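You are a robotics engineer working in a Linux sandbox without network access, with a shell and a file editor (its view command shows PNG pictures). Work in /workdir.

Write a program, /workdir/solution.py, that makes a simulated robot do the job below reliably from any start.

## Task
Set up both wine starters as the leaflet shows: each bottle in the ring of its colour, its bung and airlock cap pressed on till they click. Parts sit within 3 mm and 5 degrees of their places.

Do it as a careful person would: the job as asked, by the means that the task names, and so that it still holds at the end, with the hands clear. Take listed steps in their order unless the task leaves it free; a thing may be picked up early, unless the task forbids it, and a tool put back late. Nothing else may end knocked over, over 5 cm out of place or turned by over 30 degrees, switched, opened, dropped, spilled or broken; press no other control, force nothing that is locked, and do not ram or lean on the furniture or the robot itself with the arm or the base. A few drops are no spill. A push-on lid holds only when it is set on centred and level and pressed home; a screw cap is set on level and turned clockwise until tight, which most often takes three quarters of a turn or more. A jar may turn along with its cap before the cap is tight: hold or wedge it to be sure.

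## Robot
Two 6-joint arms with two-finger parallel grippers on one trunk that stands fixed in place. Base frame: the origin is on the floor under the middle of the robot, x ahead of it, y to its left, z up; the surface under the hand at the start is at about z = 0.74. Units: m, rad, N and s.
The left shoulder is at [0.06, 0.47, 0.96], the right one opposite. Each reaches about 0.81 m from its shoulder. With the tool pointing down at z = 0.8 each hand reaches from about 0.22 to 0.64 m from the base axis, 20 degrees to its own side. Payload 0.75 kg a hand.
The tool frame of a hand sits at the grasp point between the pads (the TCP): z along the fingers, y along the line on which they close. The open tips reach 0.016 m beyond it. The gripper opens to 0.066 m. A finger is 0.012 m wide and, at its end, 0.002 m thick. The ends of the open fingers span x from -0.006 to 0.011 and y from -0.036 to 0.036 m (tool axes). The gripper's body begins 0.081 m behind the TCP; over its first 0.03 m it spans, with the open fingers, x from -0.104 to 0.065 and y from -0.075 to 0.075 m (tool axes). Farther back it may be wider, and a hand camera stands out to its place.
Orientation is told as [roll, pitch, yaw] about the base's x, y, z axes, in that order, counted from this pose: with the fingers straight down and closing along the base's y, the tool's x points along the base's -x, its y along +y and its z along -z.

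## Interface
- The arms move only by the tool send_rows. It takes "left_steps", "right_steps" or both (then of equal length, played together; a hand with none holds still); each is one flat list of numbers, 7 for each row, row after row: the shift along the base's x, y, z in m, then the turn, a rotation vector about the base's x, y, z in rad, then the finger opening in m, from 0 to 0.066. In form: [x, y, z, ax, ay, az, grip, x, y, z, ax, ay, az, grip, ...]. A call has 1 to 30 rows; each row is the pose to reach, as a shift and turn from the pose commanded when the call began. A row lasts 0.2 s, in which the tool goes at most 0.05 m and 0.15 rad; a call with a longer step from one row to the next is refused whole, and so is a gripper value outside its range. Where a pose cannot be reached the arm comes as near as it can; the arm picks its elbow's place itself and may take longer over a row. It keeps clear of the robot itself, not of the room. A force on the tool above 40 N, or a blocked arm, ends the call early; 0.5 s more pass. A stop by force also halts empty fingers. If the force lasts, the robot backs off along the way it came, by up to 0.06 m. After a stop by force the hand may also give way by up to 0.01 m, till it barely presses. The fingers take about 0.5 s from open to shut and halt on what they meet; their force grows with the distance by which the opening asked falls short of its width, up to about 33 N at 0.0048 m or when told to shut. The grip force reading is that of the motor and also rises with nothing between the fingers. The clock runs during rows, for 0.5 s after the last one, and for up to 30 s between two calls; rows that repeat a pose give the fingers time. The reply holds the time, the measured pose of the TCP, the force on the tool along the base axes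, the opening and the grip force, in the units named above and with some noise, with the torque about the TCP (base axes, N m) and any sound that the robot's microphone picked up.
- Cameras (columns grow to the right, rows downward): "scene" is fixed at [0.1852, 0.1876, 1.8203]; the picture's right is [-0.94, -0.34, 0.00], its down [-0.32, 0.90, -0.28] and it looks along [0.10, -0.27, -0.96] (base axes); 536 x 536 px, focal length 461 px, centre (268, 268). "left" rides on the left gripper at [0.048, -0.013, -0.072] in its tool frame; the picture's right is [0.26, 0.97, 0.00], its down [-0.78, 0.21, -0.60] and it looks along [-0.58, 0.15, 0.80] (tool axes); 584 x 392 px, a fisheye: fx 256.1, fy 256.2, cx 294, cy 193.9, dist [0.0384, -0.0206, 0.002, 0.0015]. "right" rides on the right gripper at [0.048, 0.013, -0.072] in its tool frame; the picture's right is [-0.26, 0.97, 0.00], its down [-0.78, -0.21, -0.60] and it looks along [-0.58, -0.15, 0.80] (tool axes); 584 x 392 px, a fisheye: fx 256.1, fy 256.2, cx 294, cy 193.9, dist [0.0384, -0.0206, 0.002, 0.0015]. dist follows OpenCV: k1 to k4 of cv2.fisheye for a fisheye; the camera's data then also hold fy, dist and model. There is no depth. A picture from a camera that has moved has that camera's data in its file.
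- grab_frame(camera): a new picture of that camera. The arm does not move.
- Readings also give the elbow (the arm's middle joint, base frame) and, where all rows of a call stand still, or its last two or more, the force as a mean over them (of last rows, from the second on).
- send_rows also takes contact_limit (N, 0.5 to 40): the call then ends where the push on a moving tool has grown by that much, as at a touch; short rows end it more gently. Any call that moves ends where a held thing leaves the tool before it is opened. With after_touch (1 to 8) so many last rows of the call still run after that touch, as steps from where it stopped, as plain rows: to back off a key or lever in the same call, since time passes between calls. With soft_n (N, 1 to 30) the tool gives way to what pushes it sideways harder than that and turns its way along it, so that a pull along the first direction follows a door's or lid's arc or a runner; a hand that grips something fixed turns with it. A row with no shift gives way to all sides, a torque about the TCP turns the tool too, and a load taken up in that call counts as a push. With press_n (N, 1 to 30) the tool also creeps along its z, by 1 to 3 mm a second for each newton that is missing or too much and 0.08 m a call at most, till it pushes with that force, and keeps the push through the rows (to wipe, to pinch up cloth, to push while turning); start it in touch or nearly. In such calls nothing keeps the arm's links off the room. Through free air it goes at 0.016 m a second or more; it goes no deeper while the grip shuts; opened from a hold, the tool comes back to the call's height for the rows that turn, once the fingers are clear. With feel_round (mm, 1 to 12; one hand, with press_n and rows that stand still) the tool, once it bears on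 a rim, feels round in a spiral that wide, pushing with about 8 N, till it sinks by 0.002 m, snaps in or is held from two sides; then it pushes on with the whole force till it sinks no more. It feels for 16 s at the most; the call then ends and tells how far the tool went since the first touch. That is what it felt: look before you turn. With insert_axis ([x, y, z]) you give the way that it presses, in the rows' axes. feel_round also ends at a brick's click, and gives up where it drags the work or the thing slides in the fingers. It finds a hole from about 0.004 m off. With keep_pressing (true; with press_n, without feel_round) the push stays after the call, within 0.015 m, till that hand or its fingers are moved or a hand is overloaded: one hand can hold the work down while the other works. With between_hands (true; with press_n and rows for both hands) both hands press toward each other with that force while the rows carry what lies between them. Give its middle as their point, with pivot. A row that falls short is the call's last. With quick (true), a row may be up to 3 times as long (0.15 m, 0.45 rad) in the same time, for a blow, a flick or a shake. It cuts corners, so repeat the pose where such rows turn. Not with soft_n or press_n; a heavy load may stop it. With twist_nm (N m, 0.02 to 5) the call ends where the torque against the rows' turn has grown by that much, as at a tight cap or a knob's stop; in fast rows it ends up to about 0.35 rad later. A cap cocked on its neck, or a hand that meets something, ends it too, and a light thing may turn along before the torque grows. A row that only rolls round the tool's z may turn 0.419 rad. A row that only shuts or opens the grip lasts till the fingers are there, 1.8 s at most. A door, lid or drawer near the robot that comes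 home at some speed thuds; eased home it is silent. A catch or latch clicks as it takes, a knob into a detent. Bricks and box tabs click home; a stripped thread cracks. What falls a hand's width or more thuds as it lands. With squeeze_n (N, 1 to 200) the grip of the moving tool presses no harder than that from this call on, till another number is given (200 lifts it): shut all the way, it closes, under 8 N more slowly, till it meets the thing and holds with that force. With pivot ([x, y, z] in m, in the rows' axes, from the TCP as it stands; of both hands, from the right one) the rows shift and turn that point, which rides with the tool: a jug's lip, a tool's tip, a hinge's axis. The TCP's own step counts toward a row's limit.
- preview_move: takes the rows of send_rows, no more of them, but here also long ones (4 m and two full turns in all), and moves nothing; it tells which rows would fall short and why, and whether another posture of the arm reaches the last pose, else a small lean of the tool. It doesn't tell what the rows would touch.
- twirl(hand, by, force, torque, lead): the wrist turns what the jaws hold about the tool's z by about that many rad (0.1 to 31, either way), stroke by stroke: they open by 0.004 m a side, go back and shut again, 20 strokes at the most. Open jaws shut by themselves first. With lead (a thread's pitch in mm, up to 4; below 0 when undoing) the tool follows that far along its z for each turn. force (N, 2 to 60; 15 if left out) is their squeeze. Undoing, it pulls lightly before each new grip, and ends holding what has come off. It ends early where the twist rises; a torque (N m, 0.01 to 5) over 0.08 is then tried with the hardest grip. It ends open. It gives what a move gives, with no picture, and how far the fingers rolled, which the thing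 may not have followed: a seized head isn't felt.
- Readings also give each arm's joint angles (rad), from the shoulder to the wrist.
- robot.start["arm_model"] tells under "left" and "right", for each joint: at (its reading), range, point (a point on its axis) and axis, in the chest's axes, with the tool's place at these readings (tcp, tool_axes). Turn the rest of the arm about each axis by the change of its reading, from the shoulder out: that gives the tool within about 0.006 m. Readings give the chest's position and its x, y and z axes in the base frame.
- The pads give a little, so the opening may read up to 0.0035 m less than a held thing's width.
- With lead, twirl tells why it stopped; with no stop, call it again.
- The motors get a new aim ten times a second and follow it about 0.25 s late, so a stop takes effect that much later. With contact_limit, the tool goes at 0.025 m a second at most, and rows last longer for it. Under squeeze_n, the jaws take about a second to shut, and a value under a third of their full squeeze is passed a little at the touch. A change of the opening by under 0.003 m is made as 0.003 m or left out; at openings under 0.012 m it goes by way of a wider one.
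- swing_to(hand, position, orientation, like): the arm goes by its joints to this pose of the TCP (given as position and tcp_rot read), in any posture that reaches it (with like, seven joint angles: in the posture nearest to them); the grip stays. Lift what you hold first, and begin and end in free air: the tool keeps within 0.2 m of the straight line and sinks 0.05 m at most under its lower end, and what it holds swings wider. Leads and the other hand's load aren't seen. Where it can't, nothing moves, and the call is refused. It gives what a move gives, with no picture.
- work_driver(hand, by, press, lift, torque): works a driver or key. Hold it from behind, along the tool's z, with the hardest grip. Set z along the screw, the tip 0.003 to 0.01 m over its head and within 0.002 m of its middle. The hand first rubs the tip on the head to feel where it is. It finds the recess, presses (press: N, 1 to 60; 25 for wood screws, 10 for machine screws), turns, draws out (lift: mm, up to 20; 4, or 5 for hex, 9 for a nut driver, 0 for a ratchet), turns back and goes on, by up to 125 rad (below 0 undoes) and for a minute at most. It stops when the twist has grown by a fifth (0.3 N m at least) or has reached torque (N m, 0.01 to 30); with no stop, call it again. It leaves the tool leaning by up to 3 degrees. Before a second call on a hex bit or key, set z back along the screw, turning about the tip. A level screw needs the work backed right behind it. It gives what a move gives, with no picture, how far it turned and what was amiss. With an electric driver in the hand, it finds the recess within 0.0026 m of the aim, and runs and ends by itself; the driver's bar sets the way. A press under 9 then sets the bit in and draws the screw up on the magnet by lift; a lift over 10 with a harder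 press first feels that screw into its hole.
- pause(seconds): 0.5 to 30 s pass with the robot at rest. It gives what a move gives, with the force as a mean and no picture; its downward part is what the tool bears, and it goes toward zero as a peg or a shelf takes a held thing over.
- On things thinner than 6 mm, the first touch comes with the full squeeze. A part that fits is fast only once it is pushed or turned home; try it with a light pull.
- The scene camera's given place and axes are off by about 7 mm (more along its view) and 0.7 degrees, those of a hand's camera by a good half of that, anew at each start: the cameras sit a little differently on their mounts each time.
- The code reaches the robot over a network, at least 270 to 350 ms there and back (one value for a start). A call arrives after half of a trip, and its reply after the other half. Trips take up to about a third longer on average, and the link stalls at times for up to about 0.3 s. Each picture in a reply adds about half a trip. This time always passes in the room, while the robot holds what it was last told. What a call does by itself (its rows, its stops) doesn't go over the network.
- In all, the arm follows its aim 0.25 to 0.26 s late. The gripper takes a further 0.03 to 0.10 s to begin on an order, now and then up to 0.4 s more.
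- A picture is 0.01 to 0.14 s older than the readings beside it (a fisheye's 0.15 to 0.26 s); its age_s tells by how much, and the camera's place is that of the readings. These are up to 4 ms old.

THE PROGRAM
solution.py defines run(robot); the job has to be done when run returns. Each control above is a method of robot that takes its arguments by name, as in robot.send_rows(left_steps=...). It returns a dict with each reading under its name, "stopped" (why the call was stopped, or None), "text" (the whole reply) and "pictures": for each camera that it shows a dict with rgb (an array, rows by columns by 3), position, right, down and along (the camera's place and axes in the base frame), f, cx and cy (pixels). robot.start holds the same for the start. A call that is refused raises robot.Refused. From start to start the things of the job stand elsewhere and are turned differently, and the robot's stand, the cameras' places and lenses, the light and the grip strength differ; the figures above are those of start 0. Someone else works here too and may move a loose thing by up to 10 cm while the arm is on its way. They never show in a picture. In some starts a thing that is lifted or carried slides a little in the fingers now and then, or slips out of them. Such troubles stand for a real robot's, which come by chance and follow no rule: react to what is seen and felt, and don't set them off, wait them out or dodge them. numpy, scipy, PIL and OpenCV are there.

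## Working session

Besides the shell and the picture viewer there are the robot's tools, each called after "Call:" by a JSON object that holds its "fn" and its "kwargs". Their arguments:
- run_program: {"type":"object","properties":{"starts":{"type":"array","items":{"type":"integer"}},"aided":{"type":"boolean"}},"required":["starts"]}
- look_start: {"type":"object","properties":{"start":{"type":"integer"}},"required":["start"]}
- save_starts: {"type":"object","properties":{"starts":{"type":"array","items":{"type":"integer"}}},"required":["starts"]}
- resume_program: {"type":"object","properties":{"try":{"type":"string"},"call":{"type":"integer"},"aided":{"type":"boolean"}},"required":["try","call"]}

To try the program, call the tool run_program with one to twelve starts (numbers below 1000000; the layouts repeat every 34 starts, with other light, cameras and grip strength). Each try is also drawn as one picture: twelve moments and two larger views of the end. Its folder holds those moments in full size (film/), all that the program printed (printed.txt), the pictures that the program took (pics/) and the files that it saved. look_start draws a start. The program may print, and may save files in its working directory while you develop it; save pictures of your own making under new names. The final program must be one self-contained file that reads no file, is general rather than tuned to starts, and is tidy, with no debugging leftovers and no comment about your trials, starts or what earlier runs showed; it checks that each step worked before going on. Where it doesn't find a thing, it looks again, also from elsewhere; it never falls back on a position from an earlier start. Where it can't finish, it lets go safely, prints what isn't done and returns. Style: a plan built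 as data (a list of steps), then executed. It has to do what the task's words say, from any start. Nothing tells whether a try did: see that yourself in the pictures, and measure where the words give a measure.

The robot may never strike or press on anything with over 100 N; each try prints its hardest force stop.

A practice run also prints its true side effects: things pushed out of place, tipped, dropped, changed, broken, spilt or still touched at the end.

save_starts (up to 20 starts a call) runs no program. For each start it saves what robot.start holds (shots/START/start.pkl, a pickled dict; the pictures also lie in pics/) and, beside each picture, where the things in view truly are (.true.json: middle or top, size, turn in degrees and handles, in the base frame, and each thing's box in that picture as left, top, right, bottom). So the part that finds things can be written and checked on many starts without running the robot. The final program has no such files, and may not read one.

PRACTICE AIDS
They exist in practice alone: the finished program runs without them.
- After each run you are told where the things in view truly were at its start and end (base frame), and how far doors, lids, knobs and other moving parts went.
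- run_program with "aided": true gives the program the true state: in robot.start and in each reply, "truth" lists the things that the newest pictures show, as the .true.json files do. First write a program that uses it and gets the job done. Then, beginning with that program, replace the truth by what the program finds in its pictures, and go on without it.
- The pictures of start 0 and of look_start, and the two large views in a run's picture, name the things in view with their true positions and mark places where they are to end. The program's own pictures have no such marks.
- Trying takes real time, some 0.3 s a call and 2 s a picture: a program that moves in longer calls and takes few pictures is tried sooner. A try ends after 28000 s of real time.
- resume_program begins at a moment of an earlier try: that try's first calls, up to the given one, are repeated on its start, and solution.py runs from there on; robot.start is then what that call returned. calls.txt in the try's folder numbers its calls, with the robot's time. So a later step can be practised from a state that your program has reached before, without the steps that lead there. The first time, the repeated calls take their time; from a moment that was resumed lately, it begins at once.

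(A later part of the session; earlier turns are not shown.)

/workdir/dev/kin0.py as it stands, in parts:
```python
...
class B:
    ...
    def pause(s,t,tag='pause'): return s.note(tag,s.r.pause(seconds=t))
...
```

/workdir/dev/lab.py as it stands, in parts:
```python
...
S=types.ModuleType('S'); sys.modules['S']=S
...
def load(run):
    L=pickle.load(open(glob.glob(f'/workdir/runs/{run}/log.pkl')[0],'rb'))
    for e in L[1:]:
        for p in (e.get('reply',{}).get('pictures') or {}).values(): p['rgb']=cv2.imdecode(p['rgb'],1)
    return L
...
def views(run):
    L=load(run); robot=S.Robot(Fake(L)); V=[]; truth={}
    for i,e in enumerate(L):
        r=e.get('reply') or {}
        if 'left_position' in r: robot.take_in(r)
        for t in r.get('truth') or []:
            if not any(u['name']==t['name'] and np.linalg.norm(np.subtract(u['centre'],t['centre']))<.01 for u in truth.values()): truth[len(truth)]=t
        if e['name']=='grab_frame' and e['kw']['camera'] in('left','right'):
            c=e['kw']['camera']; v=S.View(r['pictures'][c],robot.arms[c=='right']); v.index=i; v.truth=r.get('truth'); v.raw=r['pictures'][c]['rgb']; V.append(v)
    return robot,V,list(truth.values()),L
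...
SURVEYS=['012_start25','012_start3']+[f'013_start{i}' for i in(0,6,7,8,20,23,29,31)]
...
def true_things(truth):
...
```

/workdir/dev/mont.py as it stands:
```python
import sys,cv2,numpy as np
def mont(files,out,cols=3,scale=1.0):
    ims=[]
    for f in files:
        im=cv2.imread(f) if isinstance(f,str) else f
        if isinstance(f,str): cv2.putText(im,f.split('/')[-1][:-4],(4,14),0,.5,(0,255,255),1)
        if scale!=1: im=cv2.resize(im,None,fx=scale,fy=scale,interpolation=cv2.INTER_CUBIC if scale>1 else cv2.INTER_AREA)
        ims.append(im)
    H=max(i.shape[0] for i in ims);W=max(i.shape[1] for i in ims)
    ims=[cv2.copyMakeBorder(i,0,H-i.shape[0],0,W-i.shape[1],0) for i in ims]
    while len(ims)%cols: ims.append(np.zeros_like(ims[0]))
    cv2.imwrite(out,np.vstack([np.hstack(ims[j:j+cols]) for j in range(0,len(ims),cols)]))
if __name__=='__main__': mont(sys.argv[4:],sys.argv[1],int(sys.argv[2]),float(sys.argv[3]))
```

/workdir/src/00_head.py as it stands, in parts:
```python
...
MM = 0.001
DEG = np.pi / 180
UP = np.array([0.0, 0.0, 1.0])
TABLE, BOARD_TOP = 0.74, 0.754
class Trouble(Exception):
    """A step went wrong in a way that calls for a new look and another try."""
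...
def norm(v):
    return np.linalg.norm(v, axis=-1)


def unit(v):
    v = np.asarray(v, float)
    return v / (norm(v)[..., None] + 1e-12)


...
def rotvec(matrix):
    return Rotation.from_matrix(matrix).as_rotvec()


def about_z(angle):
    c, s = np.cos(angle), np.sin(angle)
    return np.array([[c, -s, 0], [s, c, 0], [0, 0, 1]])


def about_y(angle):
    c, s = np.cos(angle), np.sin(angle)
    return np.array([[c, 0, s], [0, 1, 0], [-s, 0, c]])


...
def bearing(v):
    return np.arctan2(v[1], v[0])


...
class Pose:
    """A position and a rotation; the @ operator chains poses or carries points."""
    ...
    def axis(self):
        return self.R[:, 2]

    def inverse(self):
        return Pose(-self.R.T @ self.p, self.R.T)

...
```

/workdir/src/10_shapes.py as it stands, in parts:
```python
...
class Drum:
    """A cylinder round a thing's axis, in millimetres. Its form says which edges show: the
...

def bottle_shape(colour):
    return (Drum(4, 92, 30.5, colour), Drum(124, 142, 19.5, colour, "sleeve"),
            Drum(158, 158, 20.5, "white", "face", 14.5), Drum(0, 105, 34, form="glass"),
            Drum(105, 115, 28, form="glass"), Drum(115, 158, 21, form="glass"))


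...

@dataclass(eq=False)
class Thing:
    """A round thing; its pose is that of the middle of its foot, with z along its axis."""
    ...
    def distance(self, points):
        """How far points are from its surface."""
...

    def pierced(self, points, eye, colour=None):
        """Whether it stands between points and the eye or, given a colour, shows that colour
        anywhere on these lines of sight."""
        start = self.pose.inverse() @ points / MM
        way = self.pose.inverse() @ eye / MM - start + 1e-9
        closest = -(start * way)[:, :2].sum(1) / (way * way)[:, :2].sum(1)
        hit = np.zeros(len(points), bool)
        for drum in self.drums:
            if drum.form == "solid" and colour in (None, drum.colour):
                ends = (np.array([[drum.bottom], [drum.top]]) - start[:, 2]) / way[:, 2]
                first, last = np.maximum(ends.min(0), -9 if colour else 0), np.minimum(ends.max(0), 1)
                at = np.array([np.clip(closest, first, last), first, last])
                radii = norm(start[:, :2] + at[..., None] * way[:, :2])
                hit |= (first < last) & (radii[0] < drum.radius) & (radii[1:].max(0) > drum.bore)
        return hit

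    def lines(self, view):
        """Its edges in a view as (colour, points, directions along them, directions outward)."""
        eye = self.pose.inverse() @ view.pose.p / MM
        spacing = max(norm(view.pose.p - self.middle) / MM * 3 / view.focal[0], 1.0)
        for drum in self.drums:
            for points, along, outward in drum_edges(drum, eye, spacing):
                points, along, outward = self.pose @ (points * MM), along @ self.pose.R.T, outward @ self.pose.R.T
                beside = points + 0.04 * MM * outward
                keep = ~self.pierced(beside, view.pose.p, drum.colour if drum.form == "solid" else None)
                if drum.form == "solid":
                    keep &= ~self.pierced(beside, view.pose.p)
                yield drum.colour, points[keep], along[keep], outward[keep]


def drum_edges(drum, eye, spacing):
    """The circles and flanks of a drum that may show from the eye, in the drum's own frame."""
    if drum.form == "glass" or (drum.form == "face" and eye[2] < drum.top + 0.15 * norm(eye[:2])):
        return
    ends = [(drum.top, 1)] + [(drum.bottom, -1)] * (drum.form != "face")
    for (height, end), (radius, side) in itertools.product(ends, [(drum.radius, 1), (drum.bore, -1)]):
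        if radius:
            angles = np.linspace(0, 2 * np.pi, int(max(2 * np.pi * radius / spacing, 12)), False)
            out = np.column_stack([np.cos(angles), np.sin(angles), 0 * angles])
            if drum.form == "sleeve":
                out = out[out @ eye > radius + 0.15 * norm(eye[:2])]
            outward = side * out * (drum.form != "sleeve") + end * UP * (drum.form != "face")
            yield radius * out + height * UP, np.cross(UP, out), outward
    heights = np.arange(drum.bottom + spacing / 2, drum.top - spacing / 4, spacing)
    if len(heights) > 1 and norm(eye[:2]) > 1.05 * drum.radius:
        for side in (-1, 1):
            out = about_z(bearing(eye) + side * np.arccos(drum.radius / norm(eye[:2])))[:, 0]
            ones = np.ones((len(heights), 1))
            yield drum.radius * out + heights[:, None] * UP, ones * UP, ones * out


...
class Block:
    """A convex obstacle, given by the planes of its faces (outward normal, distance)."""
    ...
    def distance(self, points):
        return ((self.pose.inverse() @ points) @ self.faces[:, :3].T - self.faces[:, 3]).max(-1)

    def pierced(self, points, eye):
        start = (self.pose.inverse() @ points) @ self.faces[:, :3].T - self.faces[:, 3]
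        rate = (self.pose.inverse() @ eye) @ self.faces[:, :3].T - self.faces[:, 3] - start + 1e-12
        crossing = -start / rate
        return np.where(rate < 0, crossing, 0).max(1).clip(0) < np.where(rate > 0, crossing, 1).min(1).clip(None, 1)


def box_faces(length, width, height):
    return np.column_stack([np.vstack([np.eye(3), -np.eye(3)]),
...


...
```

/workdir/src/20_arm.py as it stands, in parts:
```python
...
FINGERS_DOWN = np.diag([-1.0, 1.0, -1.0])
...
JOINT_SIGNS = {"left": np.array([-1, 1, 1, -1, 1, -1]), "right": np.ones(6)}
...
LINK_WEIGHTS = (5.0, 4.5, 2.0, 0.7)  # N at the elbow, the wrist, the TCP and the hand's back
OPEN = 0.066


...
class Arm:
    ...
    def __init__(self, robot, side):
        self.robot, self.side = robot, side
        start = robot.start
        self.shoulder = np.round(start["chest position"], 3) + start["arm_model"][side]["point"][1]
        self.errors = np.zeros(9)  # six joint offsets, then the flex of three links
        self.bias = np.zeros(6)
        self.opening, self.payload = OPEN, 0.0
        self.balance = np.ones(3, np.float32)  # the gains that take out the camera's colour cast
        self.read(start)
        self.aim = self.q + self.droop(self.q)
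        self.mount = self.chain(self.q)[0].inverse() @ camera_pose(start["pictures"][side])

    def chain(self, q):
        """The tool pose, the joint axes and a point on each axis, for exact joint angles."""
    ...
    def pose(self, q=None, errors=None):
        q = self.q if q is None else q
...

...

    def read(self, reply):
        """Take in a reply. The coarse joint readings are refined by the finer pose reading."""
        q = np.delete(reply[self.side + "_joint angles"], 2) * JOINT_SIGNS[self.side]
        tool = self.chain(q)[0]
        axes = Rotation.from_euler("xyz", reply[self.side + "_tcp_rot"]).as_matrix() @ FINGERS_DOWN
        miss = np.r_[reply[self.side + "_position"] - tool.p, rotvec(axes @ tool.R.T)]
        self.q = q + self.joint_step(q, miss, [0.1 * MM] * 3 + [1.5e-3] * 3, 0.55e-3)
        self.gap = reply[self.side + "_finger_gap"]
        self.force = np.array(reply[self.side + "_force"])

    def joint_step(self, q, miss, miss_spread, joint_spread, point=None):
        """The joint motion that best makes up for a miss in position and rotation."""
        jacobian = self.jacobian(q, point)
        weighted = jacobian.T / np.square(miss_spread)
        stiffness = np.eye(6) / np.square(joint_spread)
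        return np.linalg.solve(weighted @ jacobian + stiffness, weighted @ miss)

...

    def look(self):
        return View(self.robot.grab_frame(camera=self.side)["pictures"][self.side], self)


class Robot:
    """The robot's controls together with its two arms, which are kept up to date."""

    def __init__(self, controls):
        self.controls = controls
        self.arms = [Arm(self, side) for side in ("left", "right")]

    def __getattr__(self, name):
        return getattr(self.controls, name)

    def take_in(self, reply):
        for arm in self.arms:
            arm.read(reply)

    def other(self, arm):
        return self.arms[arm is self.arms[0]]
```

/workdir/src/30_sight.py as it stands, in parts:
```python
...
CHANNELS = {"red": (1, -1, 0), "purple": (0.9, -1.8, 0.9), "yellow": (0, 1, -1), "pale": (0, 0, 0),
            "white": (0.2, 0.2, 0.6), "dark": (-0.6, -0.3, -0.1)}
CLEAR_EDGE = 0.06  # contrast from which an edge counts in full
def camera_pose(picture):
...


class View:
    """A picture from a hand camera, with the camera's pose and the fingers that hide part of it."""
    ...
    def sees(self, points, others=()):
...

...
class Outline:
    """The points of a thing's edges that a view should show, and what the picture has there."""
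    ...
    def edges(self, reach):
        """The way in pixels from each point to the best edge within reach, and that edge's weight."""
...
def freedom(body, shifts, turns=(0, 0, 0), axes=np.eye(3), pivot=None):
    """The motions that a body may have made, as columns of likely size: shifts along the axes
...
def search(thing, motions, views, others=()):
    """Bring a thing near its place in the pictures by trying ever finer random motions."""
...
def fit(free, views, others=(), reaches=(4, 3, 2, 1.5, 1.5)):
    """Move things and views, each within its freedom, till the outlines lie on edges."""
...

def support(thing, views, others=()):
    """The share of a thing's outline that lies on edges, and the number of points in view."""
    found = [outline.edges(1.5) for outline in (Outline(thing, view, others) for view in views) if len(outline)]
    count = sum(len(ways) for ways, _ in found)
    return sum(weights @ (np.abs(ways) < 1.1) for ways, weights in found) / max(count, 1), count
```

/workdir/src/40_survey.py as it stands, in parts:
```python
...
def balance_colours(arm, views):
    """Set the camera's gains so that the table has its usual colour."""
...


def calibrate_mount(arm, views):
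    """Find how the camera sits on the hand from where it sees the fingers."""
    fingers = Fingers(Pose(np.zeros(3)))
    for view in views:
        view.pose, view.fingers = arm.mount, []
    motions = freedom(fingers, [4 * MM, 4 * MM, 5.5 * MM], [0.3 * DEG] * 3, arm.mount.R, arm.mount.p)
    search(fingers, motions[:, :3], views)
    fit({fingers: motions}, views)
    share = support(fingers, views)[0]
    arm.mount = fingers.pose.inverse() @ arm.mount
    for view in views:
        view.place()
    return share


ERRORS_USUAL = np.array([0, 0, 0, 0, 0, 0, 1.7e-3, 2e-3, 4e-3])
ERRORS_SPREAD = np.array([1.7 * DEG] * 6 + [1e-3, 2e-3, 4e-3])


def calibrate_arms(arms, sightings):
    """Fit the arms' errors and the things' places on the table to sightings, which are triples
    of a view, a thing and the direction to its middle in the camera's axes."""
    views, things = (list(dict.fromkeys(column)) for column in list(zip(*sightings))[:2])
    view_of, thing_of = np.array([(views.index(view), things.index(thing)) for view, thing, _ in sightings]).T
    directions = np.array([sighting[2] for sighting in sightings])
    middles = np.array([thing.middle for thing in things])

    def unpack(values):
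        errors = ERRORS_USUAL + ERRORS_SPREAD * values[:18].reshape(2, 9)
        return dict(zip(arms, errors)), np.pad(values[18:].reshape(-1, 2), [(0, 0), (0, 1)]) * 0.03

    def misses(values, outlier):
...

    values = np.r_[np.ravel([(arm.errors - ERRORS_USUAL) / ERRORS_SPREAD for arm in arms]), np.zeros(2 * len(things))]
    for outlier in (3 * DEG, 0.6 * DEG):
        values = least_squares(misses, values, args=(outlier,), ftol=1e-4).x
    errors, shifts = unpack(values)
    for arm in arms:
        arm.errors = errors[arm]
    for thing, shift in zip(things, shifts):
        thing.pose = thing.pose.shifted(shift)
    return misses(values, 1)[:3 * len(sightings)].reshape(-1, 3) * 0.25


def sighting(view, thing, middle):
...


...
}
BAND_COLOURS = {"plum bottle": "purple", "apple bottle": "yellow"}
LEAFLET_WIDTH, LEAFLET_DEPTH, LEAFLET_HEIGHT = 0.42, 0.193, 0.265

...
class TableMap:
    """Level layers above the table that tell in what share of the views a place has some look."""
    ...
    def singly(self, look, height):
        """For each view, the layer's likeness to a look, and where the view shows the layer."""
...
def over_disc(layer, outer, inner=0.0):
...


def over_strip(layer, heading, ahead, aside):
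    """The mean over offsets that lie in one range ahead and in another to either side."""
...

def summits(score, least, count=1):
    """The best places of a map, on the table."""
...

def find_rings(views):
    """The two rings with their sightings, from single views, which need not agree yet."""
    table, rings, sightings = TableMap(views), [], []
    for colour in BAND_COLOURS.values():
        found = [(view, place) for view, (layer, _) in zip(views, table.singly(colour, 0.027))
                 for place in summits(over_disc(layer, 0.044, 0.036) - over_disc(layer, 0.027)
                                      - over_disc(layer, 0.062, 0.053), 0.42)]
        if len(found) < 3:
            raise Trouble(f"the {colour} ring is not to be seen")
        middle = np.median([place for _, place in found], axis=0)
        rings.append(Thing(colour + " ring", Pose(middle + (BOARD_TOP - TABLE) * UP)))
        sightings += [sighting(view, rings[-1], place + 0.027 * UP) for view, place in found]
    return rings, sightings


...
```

```bash
cd /workdir && python - <<'E'
s=open('src/10_shapes.py').read()
a=s.index('def bottle_shape'); b=s.index('@dataclass(eq=False)\nclass Thing')
s=s[:a]+'''def bottle_shape(wine, band):
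    return (Drum(5, 95, 30.1, wine), Drum(130, 147, 19.1, band, "sleeve"),
            Drum(156.5, 156.5, 19.9, "white", "face", 14.7), Drum(0, 105, 34, form="glass"),
            Drum(105, 120, 28, form="glass"), Drum(120, 158, 20.5, form="glass"))


SHAPES = {
    "purple ring": (Drum(0, 18, 43.4, "purple", bore=36),),
    "yellow ring": (Drum(0, 18, 43.4, "yellow", bore=36),),
    "plum bottle": bottle_shape("plum", "purple"),
    "apple bottle": bottle_shape("apple", "yellow"),
    "bung": (Drum(0, 2, 12.2, "red"), Drum(2, 16, 13.6, "red"), Drum(16, 29, 18.8, "red"),
             Drum(29, 29, 5, "dark", "face")),
    "airlock": (Drum(0, 21, 3.5, "pale"), Drum(21, 78, 17.2, "pale"),
                Drum(46.9, 48.1, 17.2, "dark", "sleeve"), Drum(77, 77, 17.8, "white", "face", 15.3)),
    "bell": (Drum(0, 30, 11, "white"),),
    "cap": (Drum(0, 12, 21.5, "red"),),
}


'''+s[b:]
old=s[s.index('                points, along, outward = self.pose @ (points * MM)'):s.index('def drum_edges')]
new='''                points, keep = self.pose @ (points * MM), slice(None)
                along, outward = along @ self.pose.R.T, outward @ self.pose.R.T
                if drum.form == "solid":
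                    keep = ~self.pierced(points + 0.04 * MM * outward, view.pose.p, drum.colour)
                yield drum.colour, points[keep], along[keep], outward[keep]


'''
s=s.replace(old,new)
s=s.replace('''    def pierced(self, points, eye, colour=None):
        """Whether it stands between points and the eye or, given a colour, shows that colour
        anywhere on these lines of sight."""''','''    def pierced(self, points, eye, behind=False):
        """Whether it stands between points and the eye or, if that is asked too, behind them."""''')
s=s.replace('if drum.form == "solid" and colour in (None, drum.colour):','if drum.form == "solid":').replace("-9 if colour else 0","-9 if behind else 0").replace("view.pose.p, drum.colour)","view.pose.p, behind=True)")
open('src/10_shapes.py','w').write(s)

s=open('src/30_sight.py').read()
s=s.replace('''"white": (0.2, 0.2, 0.6), "dark": (-0.6, -0.3, -0.1)}''','''"white": (0.2, 0.2, 0.6), "dark": (-0.6, -0.3, -0.1), "plum": (1.3, -1.5, 0.2), "apple": (0.6, 0.4, -1)}''')
open('src/30_sight.py','w').write(s)

s=open('src/20_arm.py').read()
s=s.replace("        self.errors = np.zeros(9)  # six joint offsets, then the flex of three links\n","        self.errors = ERRORS_USUAL\n")
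s=s.replace("OPEN = 0.066\n","""# What the readings miss: the offsets of the six joints, then the flex of three links in rad per N m.
ERRORS_USUAL = np.array([0, 0, 0, 0, 0, 0, 1.2e-3, 2e-3, 3e-3])
ERRORS_SPREAD = np.array([1.7 * DEG] * 6 + [1e-3, 1.5e-3, 3e-3])
OPEN = 0.066
""")
s=s.replace("""        self.mount = self.chain(self.q)[0].inverse() @ camera_pose(start["pictures"][side])
""","""        self.told_mount = self.chain(self.q)[0].inverse() @ camera_pose(start["pictures"][side])
        self.mount = self.told_mount
""")
a=s.index("    def read(self, reply):"); b=s.index("    def joint_step")
s=s[:a]+'''    def read(self, reply):
        self.q = np.delete(reply[self.side + "_joint angles"], 2) * JOINT_SIGNS[self.side]
        axes = Rotation.from_euler("xyz", reply[self.side + "_tcp_rot"]).as_matrix() @ FINGERS_DOWN
        self.refine(Pose(np.array(reply[self.side + "_position"]), axes), 1.5e-3, 0.55e-3)
        self.gap = reply[self.side + "_finger_gap"]
        self.force = np.array(reply[self.side + "_force"])

    def refine(self, told, angle_spread, joint_spread):
        """Make the coarse joint readings agree with the finer reading of the tool's pose."""
        tool = self.chain(self.q)[0]
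        miss = np.r_[told.p - tool.p, rotvec(told.R @ tool.R.T)]
        self.q = self.q + self.joint_step(self.q, miss, [0.1 * MM] * 3 + [angle_spread] * 3, joint_spread)

'''+s[b:]
s=s.replace('''        return View(self.robot.grab_frame(camera=self.side)["pictures"][self.side], self)
''','''        picture = self.robot.grab_frame(camera=self.side)["pictures"][self.side]
        self.refine(camera_pose(picture) @ self.told_mount.inverse(), 1e-3, 3e-3)
        return View(picture, self)
''')
open('src/20_arm.py','w').write(s)

s=open('src/40_survey.py').read()
s=s.replace("""ERRORS_USUAL = np.array([0, 0, 0, 0, 0, 0, 1.7e-3, 2e-3, 4e-3])
ERRORS_SPREAD = np.array([1.7 * DEG] * 6 + [1e-3, 2e-3, 4e-3])


""","")
open('src/40_survey.py','w').write(s)

s=open('dev/lab.py').read()
s=s.replace("""c=e['kw']['camera']; v=S.View(r['pictures'][c],robot.arms[c=='right']);""","""c=e['kw']['camera']; a=robot.arms[c=='right']; a.refine(S.camera_pose(r['pictures'][c])@a.told_mount.inverse(),1e-3,3e-3); v=S.View(r['pictures'][c],a);""")
open('dev/lab.py','w').write(s)
E
cd dev && python x3.py | grep -v "err mm" | cut -c1-210; python - <<'E'
import pickle,re
P=pickle.load(open('/workdir/runs/010_start24/prev.pkl','rb'))
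for p in P: print(p[:3],(re.findall(r'row (\d+): ([^;]*); short by ([\d.]+)',p[3] or '') or [p[3][:40]])[0])
E
grep -l prev.pkl /workdir/runs/010_start24/* /workdir/dev/* 2>/dev/null; ls /workdir/runs/010_start24
```

```text
012_start25 16 [11, 5] res deg [0.08 0.27 0.39] [array([-10.57,  -2.86]), array([-10.05,  -2.33])] 1.3 1.5
   res [0.08 0.14 0.19] landmark move 0.28884492846315 [array([ 0.43, -0.2 , -0.24, -0.06,  1.86, -0.13,  0.06,  0.1 ,  0.15]), array([-0.12, -0.18, -0.13,  2.48, -0.76, -1.86,  0.05,  0.11,  0.16])]
   vs truth [-4.37  0.09 -4.25 -0.41 -6.43  2.58 -1.9   3.03 -7.33  1.87 -2.41  6.23]
012_start3 16 [8, 8] res deg [0.13 0.22 0.3 ] [array([-7.6 , -3.73]), array([-6.77, -4.03])] 1.5 1.7
   res [0.06 0.12 0.23] landmark move 0.2684251011816352 [array([ 0.57, -0.37, -0.01, -1.84,  1.14,  2.01,  0.06,  0.11,  0.15]), array([ 0.89,  0.12, -0.37, -2.39,  1.35, -0.9 ,  0.04,  0.11,  0.17])]
   vs truth [-10.25   0.18 -10.03   0.07  -6.19  -0.37  -4.76  -0.71  -5.3   -0.66  -4.88  -0.4 ]
013_start0 19 [7, 12] res deg [0.11 0.17 0.19] [array([-4.3 , -0.02]), array([-4.44,  0.53])] 1.5 1.7
   res [0.07 0.14 0.24] landmark move 0.18210435896359733 [array([ 0.24, -0.5 ,  0.31, -2.62, -2.55, -1.34,  0.06,  0.12,  0.19]), array([-0.15, -0.32,  0.1 , -0.81,  0.7 ,  1.9 ,  0.05,  0.1 ,  0.15])]
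   vs truth [-2.22  0.13 -2.57 -0.3   1.13 -2.35 -3.98 -2.82  0.27 -6.6  -2.58 -5.29]
013_start6 18 [10, 8] res deg [0.15 0.44 0.5 ] [array([ -2.81, -11.96]), array([-1.63, -8.05])] 1.1 1.4
   res [0.09 0.16 0.24] landmark move 0.37419626833772035 [array([-1.45, -0.3 ,  0.2 ,  2.13, -2.96,  0.33,  0.05,  0.11,  0.18]), array([-0.05, -0.02, -0.45, -1.93,  1.57, -0.49,  0.05,  0.1 ,  0.13])]
   vs truth [ -0.66 -11.82  -0.26  -9.     4.22  -4.5    1.09  -3.61   3.68  -5.34  -1.08  -7.1 ]
013_start7 19 [9, 10] res deg [0.15 0.31 0.37] [array([6.55, 4.16]), array([7.54, 2.48])] 1.2 1.4
   res [0.09 0.22 0.44] landmark move 0.1635649010628959 [array([-0.77, -0.23,  0.14,  2.57,  0.15, -0.77,  0.06,  0.1 ,  0.15]), array([-0.4 , -1.04,  0.77,  2.12, -0.17, -1.22,  0.07,  0.1 ,  0.14])]
   vs truth [ 0.06  0.76  1.12  0.2  -3.13  1.68 -2.94  1.82 -3.85  2.49 -3.31  1.46]
013_start8 21 [11, 10] res deg [0.11 0.34 0.34] [array([8.22, 0.46]), array([7.91, 0.53])] 1.1 1.4
   res [0.08 0.15 0.31] landmark move 0.19121023058693565 [array([ 0.14, -0.37, -0.35, -0.92, -0.86, -0.72,  0.03,  0.11,  0.17]), array([-0.21, -0.28, -0.26,  0.55, -1.08, -0.58,  0.04,  0.12,  0.22])]
   vs truth [ 8.65 -0.94  8.23 -0.25  4.09 -0.12  3.84 -0.43  5.42 -0.4   4.1  -0.77]
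013_start20 23 [12, 11] res deg [0.13 0.27 0.28] [array([2.32, 0.82]), array([1.71, 0.55])] 1.2 1.4
   res [0.1  0.2  0.31] landmark move 0.20352859921268784 [array([ 0.73, -0.73, -0.07, -1.99,  1.46,  0.23,  0.06,  0.11,  0.17]), array([ 0.02, -0.41,  0.  ,  0.41,  1.06, -0.77,  0.02,  0.11,  0.18])]
   vs truth [ 0.42  0.25 -0.15  0.41 -3.44  0.92 -3.47 -0.91 -3.25  0.08 -3.44 -0.15]
013_start23 19 [8, 11] res deg [0.13 0.25 0.26] [array([-4.62,  6.91]), array([-5.96,  7.2 ])] 1.1 1.3
   res [0.09 0.2  0.36] landmark move 0.16651221395519444 [array([ 1.29, -0.33,  0.04, -1.12,  2.26, -3.09,  0.06,  0.12,  0.19]), array([ 0.44, -0.2 , -0.44,  1.23, -0.47,  1.07,  0.02,  0.09,  0.14])]
   vs truth [-4.67 10.71 -4.52 12.58 -7.29  5.72  0.5   4.4  -2.25  5.86  1.47  4.92]
013_start29 20 [7, 13] res deg [0.13 0.22 0.27] [array([4.52, 2.52]), array([4.38, 3.43])] 1.6 1.8
   res [0.07 0.13 0.2 ] landmark move 0.3182925850626628 [array([ 0.47, -0.54,  0.48, -0.01,  0.6 , -0.87,  0.06,  0.11,  0.13]), array([ 0.88, -0.03, -0.24, -0.73, -1.33,  0.97,  0.05,  0.11,  0.19])]
   vs truth [ 3.71  4.03  3.95  4.1  -0.88  2.93  0.08  5.67 -2.72  3.32  3.8   3.34]
013_start31 23 [11, 12] res deg [0.12 0.25 0.26] [array([-2.92, -2.75]), array([-3.53, -1.6 ])] 1.2 1.5
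   res [0.09 0.19 0.24] landmark move 0.3201706148268507 [array([-0.27, -0.38,  0.02, -0.05,  0.81, -2.39,  0.05,  0.1 ,  0.13]), array([-0.37, -0.53,  0.36,  0.81,  1.  , -0.93,  0.05,  0.11,  0.19])]
   vs truth [-2.25 -1.3  -2.36 -0.97 -5.49 -0.85 -9.14 -2.17 -6.03 -1.24 -8.54 -1.36]
(0.0, 0, 0) ('17', "the arm would meet the robot's body", '0.004')
(0.0, 0, -0.5) ('18', "the arm would meet the robot's body", '0.011')
(0.0, 0, 0.5) ('18', "the arm would meet the robot's body", '0.007')
(0.0, 20, 0) ('16', "the arm would meet the robot's body", '0.013')
(0.0, 20, -0.5) ('17', "the arm would meet the robot's body", '0.009')
(0.0, 20, 0.5) ('16', "the arm would meet the robot's body", '0.009')
(0.0, 35, 0) ('14', "the arm would meet the robot's body", '0.004')
(0.0, 35, -0.5) ('17', "the arm would meet the robot's body", '0.01')
(0.0, 35, 0.5) ('14', "the arm would meet the robot's body", '0.008')
(0.0, 45, 0) ('14', "the arm would meet the robot's body", '0.009')
(0.0, 45, -0.5) ('17', "the arm would meet the robot's body", '0.009')
(0.0, 45, 0.5) ('13', "the arm would meet the robot's body", '0.008')
(0.15, 0, 0) ('17', "the arm would meet the robot's body", '0.004')
(0.15, 0, -0.5) ('18', "the arm would meet the robot's body", '0.009')
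(0.15, 0, 0.5) ('19', "the arm would meet the robot's body", '0.011')
(0.15, 20, 0) ('16', "the arm would meet the robot's body", '0.013')
(0.15, 20, -0.5) ('16', "the arm would meet the robot's body", '0.004')
(0.15, 20, 0.5) ('16', "the arm would meet the robot's body", '0.013')
(0.15, 35, 0) ('14', 'joint 6 at its end (1 is at the shoulder)', '0.006')
(0.15, 35, -0.5) ('16', "the arm would meet the robot's body", '0.007')
(0.15, 35, 0.5) ('14', "the arm would meet the robot's body", '0.003')
(0.15, 45, 0) ('13', "the arm would meet the robot's body", '0.011')
(0.15, 45, -0.5) ('16', "the arm would meet the robot's body", '0.007')
(0.15, 45, 0.5) ('13', "the arm would meet the robot's body", '0.005')
(0.33, 0, 0) ('18', "the arm would meet the robot's body", '0.005')
(0.33, 0, -0.5) ('17', "the arm would meet the robot's body", '0.004')
(0.33, 0, 0.5) ('20', "the arm would meet the robot's body", '0.007')
(0.33, 20, 0) ('15', "the arm would meet the robot's body", '0.009')
(0.33, 20, -0.5) ('16', "the arm would meet the robot's body", '0.012')
(0.33, 20, 0.5) ('15', "the arm would meet the robot's body", '0.008')
(0.33, 35, 0) ('11', 'joint 6 at its end (1 is at the shoulder)', '0.012')
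(0.33, 35, -0.5) ('14', "the arm would meet the robot's body", '0.005')
(0.33, 35, 0.5) ('14', "the arm would meet the robot's body", '0.011')
(0.33, 45, 0) ('4', 'joint 6 at its end (1 is at the shoulder)', '0.011')
(0.33, 45, -0.5) ('10', 'joint 6 at its end (1 is at the shoulder)', '0.007')
(0.33, 45, 0.5) ('6', 'joint 6 at its end (1 is at the shoulder)', '0.011')
/workdir/runs/010_start24/solution.py
/workdir/dev/dyn2.py
/workdir/dev/dyn4.py
/workdir/dev/x9.py
calls.txt
film
film.png
log.pkl
pics
prev.pkl
printed.txt
solution.py
```

```bash
cd /workdir && python - <<'E'
s=open('src/20_arm.py').read()
s=s.replace("""        self.told_mount = self.chain(self.q)[0].inverse() @ camera_pose(start["pictures"][side])
        self.mount = self.told_mount
""","""        self.mount = self.chain(self.q)[0].inverse() @ camera_pose(start["pictures"][side])
""")
a=s.index("    def read(self, reply):"); b=s.index("    def joint_step")
s=s[:a]+'''    def read(self, reply):
        """Take in a reply. The coarse joint readings are refined by the finer pose reading."""
        q = np.delete(reply[self.side + "_joint angles"], 2) * JOINT_SIGNS[self.side]
        tool = self.chain(q)[0]
        axes = Rotation.from_euler("xyz", reply[self.side + "_tcp_rot"]).as_matrix() @ FINGERS_DOWN
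        miss = np.r_[reply[self.side + "_position"] - tool.p, rotvec(axes @ tool.R.T)]
        self.q = q + self.joint_step(q, miss, [0.1 * MM] * 3 + [1.5e-3] * 3, 0.55e-3)
        self.gap = reply[self.side + "_finger_gap"]
        self.force = np.array(reply[self.side + "_force"])

'''+s[b:]
a=s.index("\n    def look(self):"); b=s.index("\n\nclass Robot")
s=s[:a]+s[b:]
s=s.replace('''        return self.arms[arm is self.arms[0]]
''','''        return self.arms[arm is self.arms[0]]

    def look(self, *arms):
        """Let the arms come to rest, then take a picture with each."""
        self.take_in(self.pause(seconds=0.5))
        return [View(self.grab_frame(camera=arm.side)["pictures"][arm.side], arm) for arm in arms]
''')
s=s.replace("""        self.opening, self.payload = OPEN, 0.0
""","""        self.opening, self.payload = OPEN, 0.0
        self.held = None  # the part in the hand, with its pose in the tool frame
""")
open('src/20_arm.py','w').write(s)
s=open('dev/lab.py').read()
s=s.replace("""a.refine(S.camera_pose(r['pictures'][c])@a.told_mount.inverse(),1e-3,3e-3); ""","")
open('dev/lab.py','w').write(s)

s=open('src/40_survey.py').read()
s=s[:s.index('def find_rings')]
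s+='''def ring_score(layer):
    return over_disc(layer, 0.044, 0.036) - over_disc(layer, 0.027) - over_disc(layer, 0.062, 0.053)


def best_turned(score, headings, least):
    """The pose on the table where a score, which is a map for each heading, is highest."""
    heading = max(headings, key=lambda heading: score(heading).max())
    return [Pose(place, about_z(heading)) for place in summits(score(heading), least)]


def find_furniture(table):
    """The leaflet, by the foot of its face, and the drilled block."""
    bare, paper, wood = table.layer("table", 0), table.layer("paper", 0), table.layer("block", 0.026)
    half, slope = LEAFLET_WIDTH / 2, unit([LEAFLET_HEIGHT, 0, LEAFLET_DEPTH / 2])
    tent = np.array([[-slope[0], 0, slope[2], 0], [*slope, LEAFLET_DEPTH * slope[0]],
                     [0, 1, 0, half], [0, -1, 0, half], [0, 0, 1, LEAFLET_HEIGHT]])

    def leaflet_score(heading):
        face = over_strip(paper, heading, (0.003, 0.02), (0, half))
        before = over_strip(bare, heading, (-0.02, -0.003), (0, half))
        beside = over_strip(paper, heading, (0, 0.02), (half + 0.005, half + 0.04))
        return face * before * (1 - beside) ** 2

    def block_score(heading):
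        return over_strip(wood, heading, (-0.028, 0.028), (0, 0.06))

    leaflets = best_turned(leaflet_score, np.arange(-76, 77, 2) * DEG, 0.2)
    blocks = best_turned(block_score, np.arange(0, 180, 6) * DEG, 0.3)
    return [Block(pose, tent) for pose in leaflets] + [Block(pose, box_faces(0.056, 0.12, 0.028)) for pose in blocks]


def candidates(name, table):
    """Places where a thing of that name may stand, the likeliest first."""
    if name.endswith("ring"):
        places = summits(ring_score(table.layer(name.split()[0], 0.027)), 0.15, 2)
        return [place + (BOARD_TOP - TABLE) * UP for place in places]
    if name in BANDS:
        score = over_disc(table.layer(name, 0.06), 0.024) * over_disc(table.layer(BANDS[name], 0.138), 0.02)
        return summits(score, 0.02, 3)
    radius = Thing(name, None).radius
    layers = [table.layer(name, height) for height in SHOWS_AT[name]]
    score = np.max([over_disc(layer, 0.8 * radius) - over_disc(layer, 2.2 * radius, 1.6 * radius)
                    for layer in layers], axis=0)
    return summits(score * (0.3 + over_disc(table.layer("table", 0), 0.04, 0.025)), 0.12, 5)


def resting_poses(name, place, step=30 * DEG):
    """The ways in which a part may rest with its middle over a place, the usual one first."""
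    part = Thing(name, Pose(place))
    yield part.pose
    if name in SHOWS_AT:
        yield Pose(place + part.height * UP, about_y(np.pi))
        for heading in np.arange(0, 2 * np.pi, step):
            axes = about_z(heading) @ about_y(np.pi / 2)
            yield Pose(place + part.radius * UP - part.height / 2 * axes[:, 2], axes)


def on_table(thing, spread):
    """The freedom of a thing that rests on the table."""
    if abs(thing.pose.axis[2]) > 0.7:
        return freedom(thing, [spread, spread, 1 * MM], [0.7 * DEG, 0.7 * DEG, 0])
    axes = about_z(bearing(thing.pose.axis))
    return freedom(thing, [spread, spread, 1 * MM], [0, 6 * DEG, 12 * DEG], axes, thing.middle)


def nearest_views(place, views, count=5):
    views = [view for view in views if view.sees(place[None] + 0.02 * UP)[0]]
    return sorted(views, key=lambda view: norm(view.pose.p - place))[:count]


def locate(thing, motions, views, others):
    """Fit a thing to the views and tell how well it shows in them."""
    search(thing, motions, views, others)
    fit({thing: motions}, views, others)
    return support(thing, views, others)


def identify(name, place, views, others):
    """The thing of that name near a place, resting as fits the views best, or None."""
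    views, best, best_share = nearest_views(place, views), None, SHOWING
    for pose in resting_poses(name, place):
        thing = Thing(name, pose)
        share = locate(thing, on_table(thing, 5 * MM), views, others)
        if share > best_share:
            best, best_share = thing, share + 0.05
        if share > 0.7:
            break
    return best


def calibrate(arms, views):
    """Calibrate both arms and cameras: roughly by the rings, then by the red parts as well."""
    for arm in arms:
        own = [view for view in views if view.arm is arm]
        balance_colours(arm, own)
        calibrate_mount(arm, own)
    table, sightings = TableMap(views), []
    for colour in BANDS.values():
        found = [(view, place) for view, (layer, _) in zip(views, table.singly(colour, 0.027))
                 for place in summits(ring_score(layer), 0.42)]
        if len(found) < 3:
            raise Trouble(f"the {colour} ring is not to be seen")
        middle = np.median([place for _, place in found], axis=0)
        ring = Thing(colour + " ring", Pose(middle + (BOARD_TOP - TABLE) * UP))
        sightings += [sighting(view, ring, place + 0.025 * UP) for view, place in found]
    marks = calibrate_arms(arms, views, sightings)
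    table, sightings = TableMap(views), []
    marks += [Thing(name, Pose(place)) for name in ("bung", "cap") for place in candidates(name, table)[:2]]
    for view, mark in itertools.product(views, marks):
        copy = replace(mark)
        if view.sees(mark.middle[None])[0] and locate(copy, freedom(copy, [4 * MM, 4 * MM, 0]), [view], ()) > 0.7:
            sightings.append(sighting(view, mark, copy.middle))
    if len(sightings) < 16:
        raise Trouble("too little is to be seen to calibrate the arms")
    calibrate_arms(arms, views, sightings)


'''
s=s.replace('BAND_COLOURS = {"plum bottle": "purple", "apple bottle": "yellow"}\n','''BANDS = {"plum bottle": "purple", "apple bottle": "yellow"}
SHOWS_AT = {"bung": [0.02], "cap": [0.009], "bell": [0.016], "airlock": [0.05, 0.018]}  # heights over the table
SHOWING = 0.4  # the share of its outline by which a thing counts as seen
''')
s=s.replace("def calibrate_arms(arms, sightings):","def calibrate_arms(arms, views, sightings):")
s=s.replace("""    views, things = (list(dict.fromkeys(column)) for column in list(zip(*sightings))[:2])
""","""    things = list(dict.fromkeys(thing for _, thing, _ in sightings))
""")
s=s.replace("    return misses(values, 1)[:3 * len(sightings)].reshape(-1, 3) * 0.25\n","    for view in views:\n        view.place()\n    return things\n")
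s=s.replace("""    share = support(fingers, views)[0]
""","""    share = support(fingers, views)
""").replace("""        view.place()
    return share
""","""        view.place()
    if share < 0.6:
        raise Trouble(f"the {arm.side} camera does not show its fingers")
""")
open('src/40_survey.py','w').write(s)
s=open('src/30_sight.py').read()
s=s[:s.index('def support')]+'''def support(thing, views, others=()):
    """The share of a thing's outline that lies on edges; little where little of it is in view."""
    found = [outline.edges(1.5) for outline in (Outline(thing, view, others) for view in views) if len(outline)]
    count = sum(len(ways) for ways, _ in found)
    return sum(weights @ (np.abs(ways) < 1.1) for ways, weights in found) / max(count, 24)


'''
open('src/30_sight.py','w').write(s)
E
cat > src/45_world.py <<'E'
# ---------------------------------------------------------------- what stands where

@dataclass(frozen=True)
class Fitting:
    """How a part is held and seated. Heights are of its foot over the foot of the thing below."""
    count: int
    grip: float  # the height on the part at which the pads take it
    width: float  # its width there
    rim: float  # where it meets the rim of its seat
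    home: float  # where it ends
    play: float  # how near to the middle it is brought before it is put in
    force: float  # the hardest push that it gets
    clicks: bool = False
    drop: float = 0.0  # how far above home it is let go
    weight: float = 0.0


BOTTLE = Fitting(1, 138 * MM, 39 * MM, 18 * MM, 0.0, 1.0 * MM, 6, weight=4.0)
FITTINGS = {
    "plum bottle": BOTTLE,
    "apple bottle": BOTTLE,
    "bung": Fitting(2, 25 * MM, 36 * MM, 158 * MM, 142 * MM, 0.8 * MM, 34, clicks=True),
    "airlock": Fitting(2, 56 * MM, 34 * MM, 29 * MM, 8 * MM, 0.6 * MM, 20),
    "bell": Fitting(2, 27 * MM, 22 * MM, 78 * MM, 31 * MM, 0.7 * MM, 0, drop=30 * MM),
    "cap": Fitting(2, 9 * MM, 43 * MM, 78 * MM, 68 * MM, 0.6 * MM, 34, clicks=True),
}
PLATFORM = Block(Pose(np.array([-0.13, 0, 0])), box_faces(0.6, 1.3, 0.85))


def home_pose(name, seat):
    return seat.pose @ Pose(FITTINGS[name].home * UP)


def on_seat(thing, spread, tilt):
    """The freedom of a thing in a ring or on another part."""
    return freedom(thing, [spread] * 3, [tilt, tilt, 0], pivot=thing.middle)


class World:
    """The loose parts, the obstacles, and each ring with the parts that are seated on it."""

    def __init__(self):
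        self.stacks = {colour: [] for colour in BANDS.values()}
        self.loose, self.blocks, self.bare = [], [PLATFORM], None

    @property
    def things(self):
        return [thing for stack in self.stacks.values() for thing in stack] + self.loose

    def take_stock(self, views):
        """Find everything anew. What was seated stays so if it is still seen in its place."""
        table, seated = TableMap(views), self.stacks
        rings = [self.find(colour + " ring", 1, table, views, [PLATFORM]) for colour in seated]
        if not all(rings) or abs(norm(rings[0][0].pose.p - rings[1][0].pose.p) - 0.14) > 0.012:
            raise Trouble("the board is not to be seen")
        first, second = (ring.pose.p for ring, in rings)
        board = Pose(np.r_[(first + second)[:2] / 2, TABLE], about_z(bearing(second - first)))
        self.blocks = [PLATFORM, Block(board, box_faces(0.27, 0.12, BOARD_TOP - TABLE)), *find_furniture(table)]
        self.bare = over_disc(table.layer("table", 0), 0.04)
        self.stacks, self.loose = dict(zip(seated, rings)), []
        for colour, stack in seated.items():
            self.restack(self.stacks[colour], [part.name for part in stack[1:]], views)
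        for name, fitting in FITTINGS.items():
            missing = fitting.count - sum(thing.name == name for thing in self.things)
            self.loose += self.find(name, missing, table, views, self.blocks[2:])

    def find(self, name, count, table, views, blocks):
        found = []
        for place in candidates(name, table) if count else ():
            taken = [thing for thing in self.things + found if not name.endswith("ring")] + blocks
            if len(found) < count and all(other.distance(place + 0.03 * UP) > 0.004 for other in taken):
                found += filter(None, [identify(name, place, views, self.things)])
        return found

    def restack(self, stack, names, views):
        for name in names:
            seat = next(thing for thing in reversed(stack) if thing.name != "bell")
            stack.append(Thing(name, home_pose(name, seat)))
        for level_, part in enumerate(stack[1:], 1):
            if part.name != "bell":
                near = nearest_views(part.pose.p, views, 7)
                if locate(part, on_seat(part, 3 * MM, 1 * DEG), near, self.things) < 0.6 * SHOWING:
                    del stack[level_:]
                    break


E
cat > dev/x7.py <<'E'
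from lab import *
for run in (sys.argv[1:] or SURVEYS):
    robot,V,truth,L=views(run); T=true_things(truth); t=time.time()
    vs=V[:8]+V[10:18]
    S.calibrate(robot.arms,vs); t1=time.time()-t
    W=S.World(); W.take_stock(vs)
    pickle.dump([(a.errors,a.mount.p,a.mount.R,a.balance) for a in robot.arms],open(f'/workdir/dev/c_{run}.pkl','wb'))
    pickle.dump(W,open(f'/workdir/dev/w_{run}.pkl','wb'))
    print(run,len(W.things),len(W.blocks),' '.join(f"{w.name[:4]}:{min(S.norm(w.middle-u.middle) for u in T if u.name==w.name)*1e3:.0f}/{S.support(w,S.nearest_views(w.pose.p,vs),W.things):.2f}"+('' if w.pose.axis[2]>.99 else f'/z{w.pose.axis[2]:.2f}') for w in W.things),round(t1,1),round(time.time()-t,1))
E
cd dev && python x7.py
```

```text
012_start25 12 4 purp:2/0.88 yell:3/0.96 plum:7/0.48 appl:3/0.66 bung:5/0.86 bung:6/0.88 airl:5/0.73 airl:6/0.69 bell:4/0.93 bell:5/0.98 cap:3/0.96 cap:5/0.85 4.1 13.2
012_start3 12 4 purp:9/0.82 yell:10/0.87 plum:5/0.51 appl:4/0.68 bung:6/0.95 bung:6/0.93 airl:4/0.66 airl:6/0.64 bell:5/0.85 bell:4/0.92 cap:5/0.86 cap:3/1.00 3.8 14.2
013_start0 12 4 purp:2/0.86 yell:3/0.86 plum:7/0.55 appl:5/0.68 bung:7/0.98 bung:3/0.94 airl:6/0.67/z-0.03 airl:4/0.73 bell:4/0.88 bell:5/0.96 cap:5/0.95 cap:6/0.83 3.6 11.6
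013_start6 12 4 purp:11/0.89 yell:9/0.83 plum:8/0.51 appl:7/0.61 bung:6/0.94 bung:6/0.88 airl:7/0.70 airl:10/0.63 bell:4/0.81 bell:5/0.85 cap:7/0.98 cap:3/0.89 3.8 13.9
013_start7 12 4 purp:1/0.93 yell:1/0.88 plum:5/0.57 appl:4/0.68 bung:4/0.95 bung:5/0.98 airl:3/0.71 airl:4/0.75 bell:4/0.82 bell:3/0.88 cap:4/0.91 cap:4/0.80 3.7 10.1
013_start8 12 4 purp:9/0.84 yell:9/0.89 plum:5/0.44 appl:6/0.71 bung:5/0.88 bung:6/0.94 airl:6/0.78 airl:6/0.73 bell:5/0.96 bell:5/0.94 cap:5/0.95 cap:6/0.94 3.9 10.5
013_start20 12 4 purp:2/0.91 yell:2/0.87 plum:4/0.45 appl:3/0.60 bung:2/0.98 bung:2/0.94 airl:3/0.77 airl:2/0.79 bell:2/0.86 bell:454/0.55/z-0.08 cap:3/0.98 cap:3/0.92 3.9 11.4
013_start23 12 4 purp:11/0.94 yell:13/0.96 plum:10/0.56 appl:6/0.68 bung:9/0.96 bung:6/0.97 airl:6/0.72 airl:7/0.71 bell:6/0.93 bell:9/0.98 cap:5/0.99 cap:4/0.93 3.9 10.4
013_start29 12 4 purp:6/0.89 yell:6/0.86 plum:5/0.51 appl:5/0.63 bung:4/0.95 bung:3/0.92 airl:6/0.72 airl:4/0.77 bell:4/0.87 bell:6/0.79 cap:5/0.95 cap:5/0.94 3.9 11.2
013_start31 12 4 purp:2/0.92 yell:2/0.89 plum:6/0.55 appl:5/0.67 bung:5/1.00 bung:6/0.97 airl:6/0.80 airl:7/0.81 bell:6/0.93 bell:6/0.83 cap:7/0.98 cap:7/0.97 4.1 10.4
```

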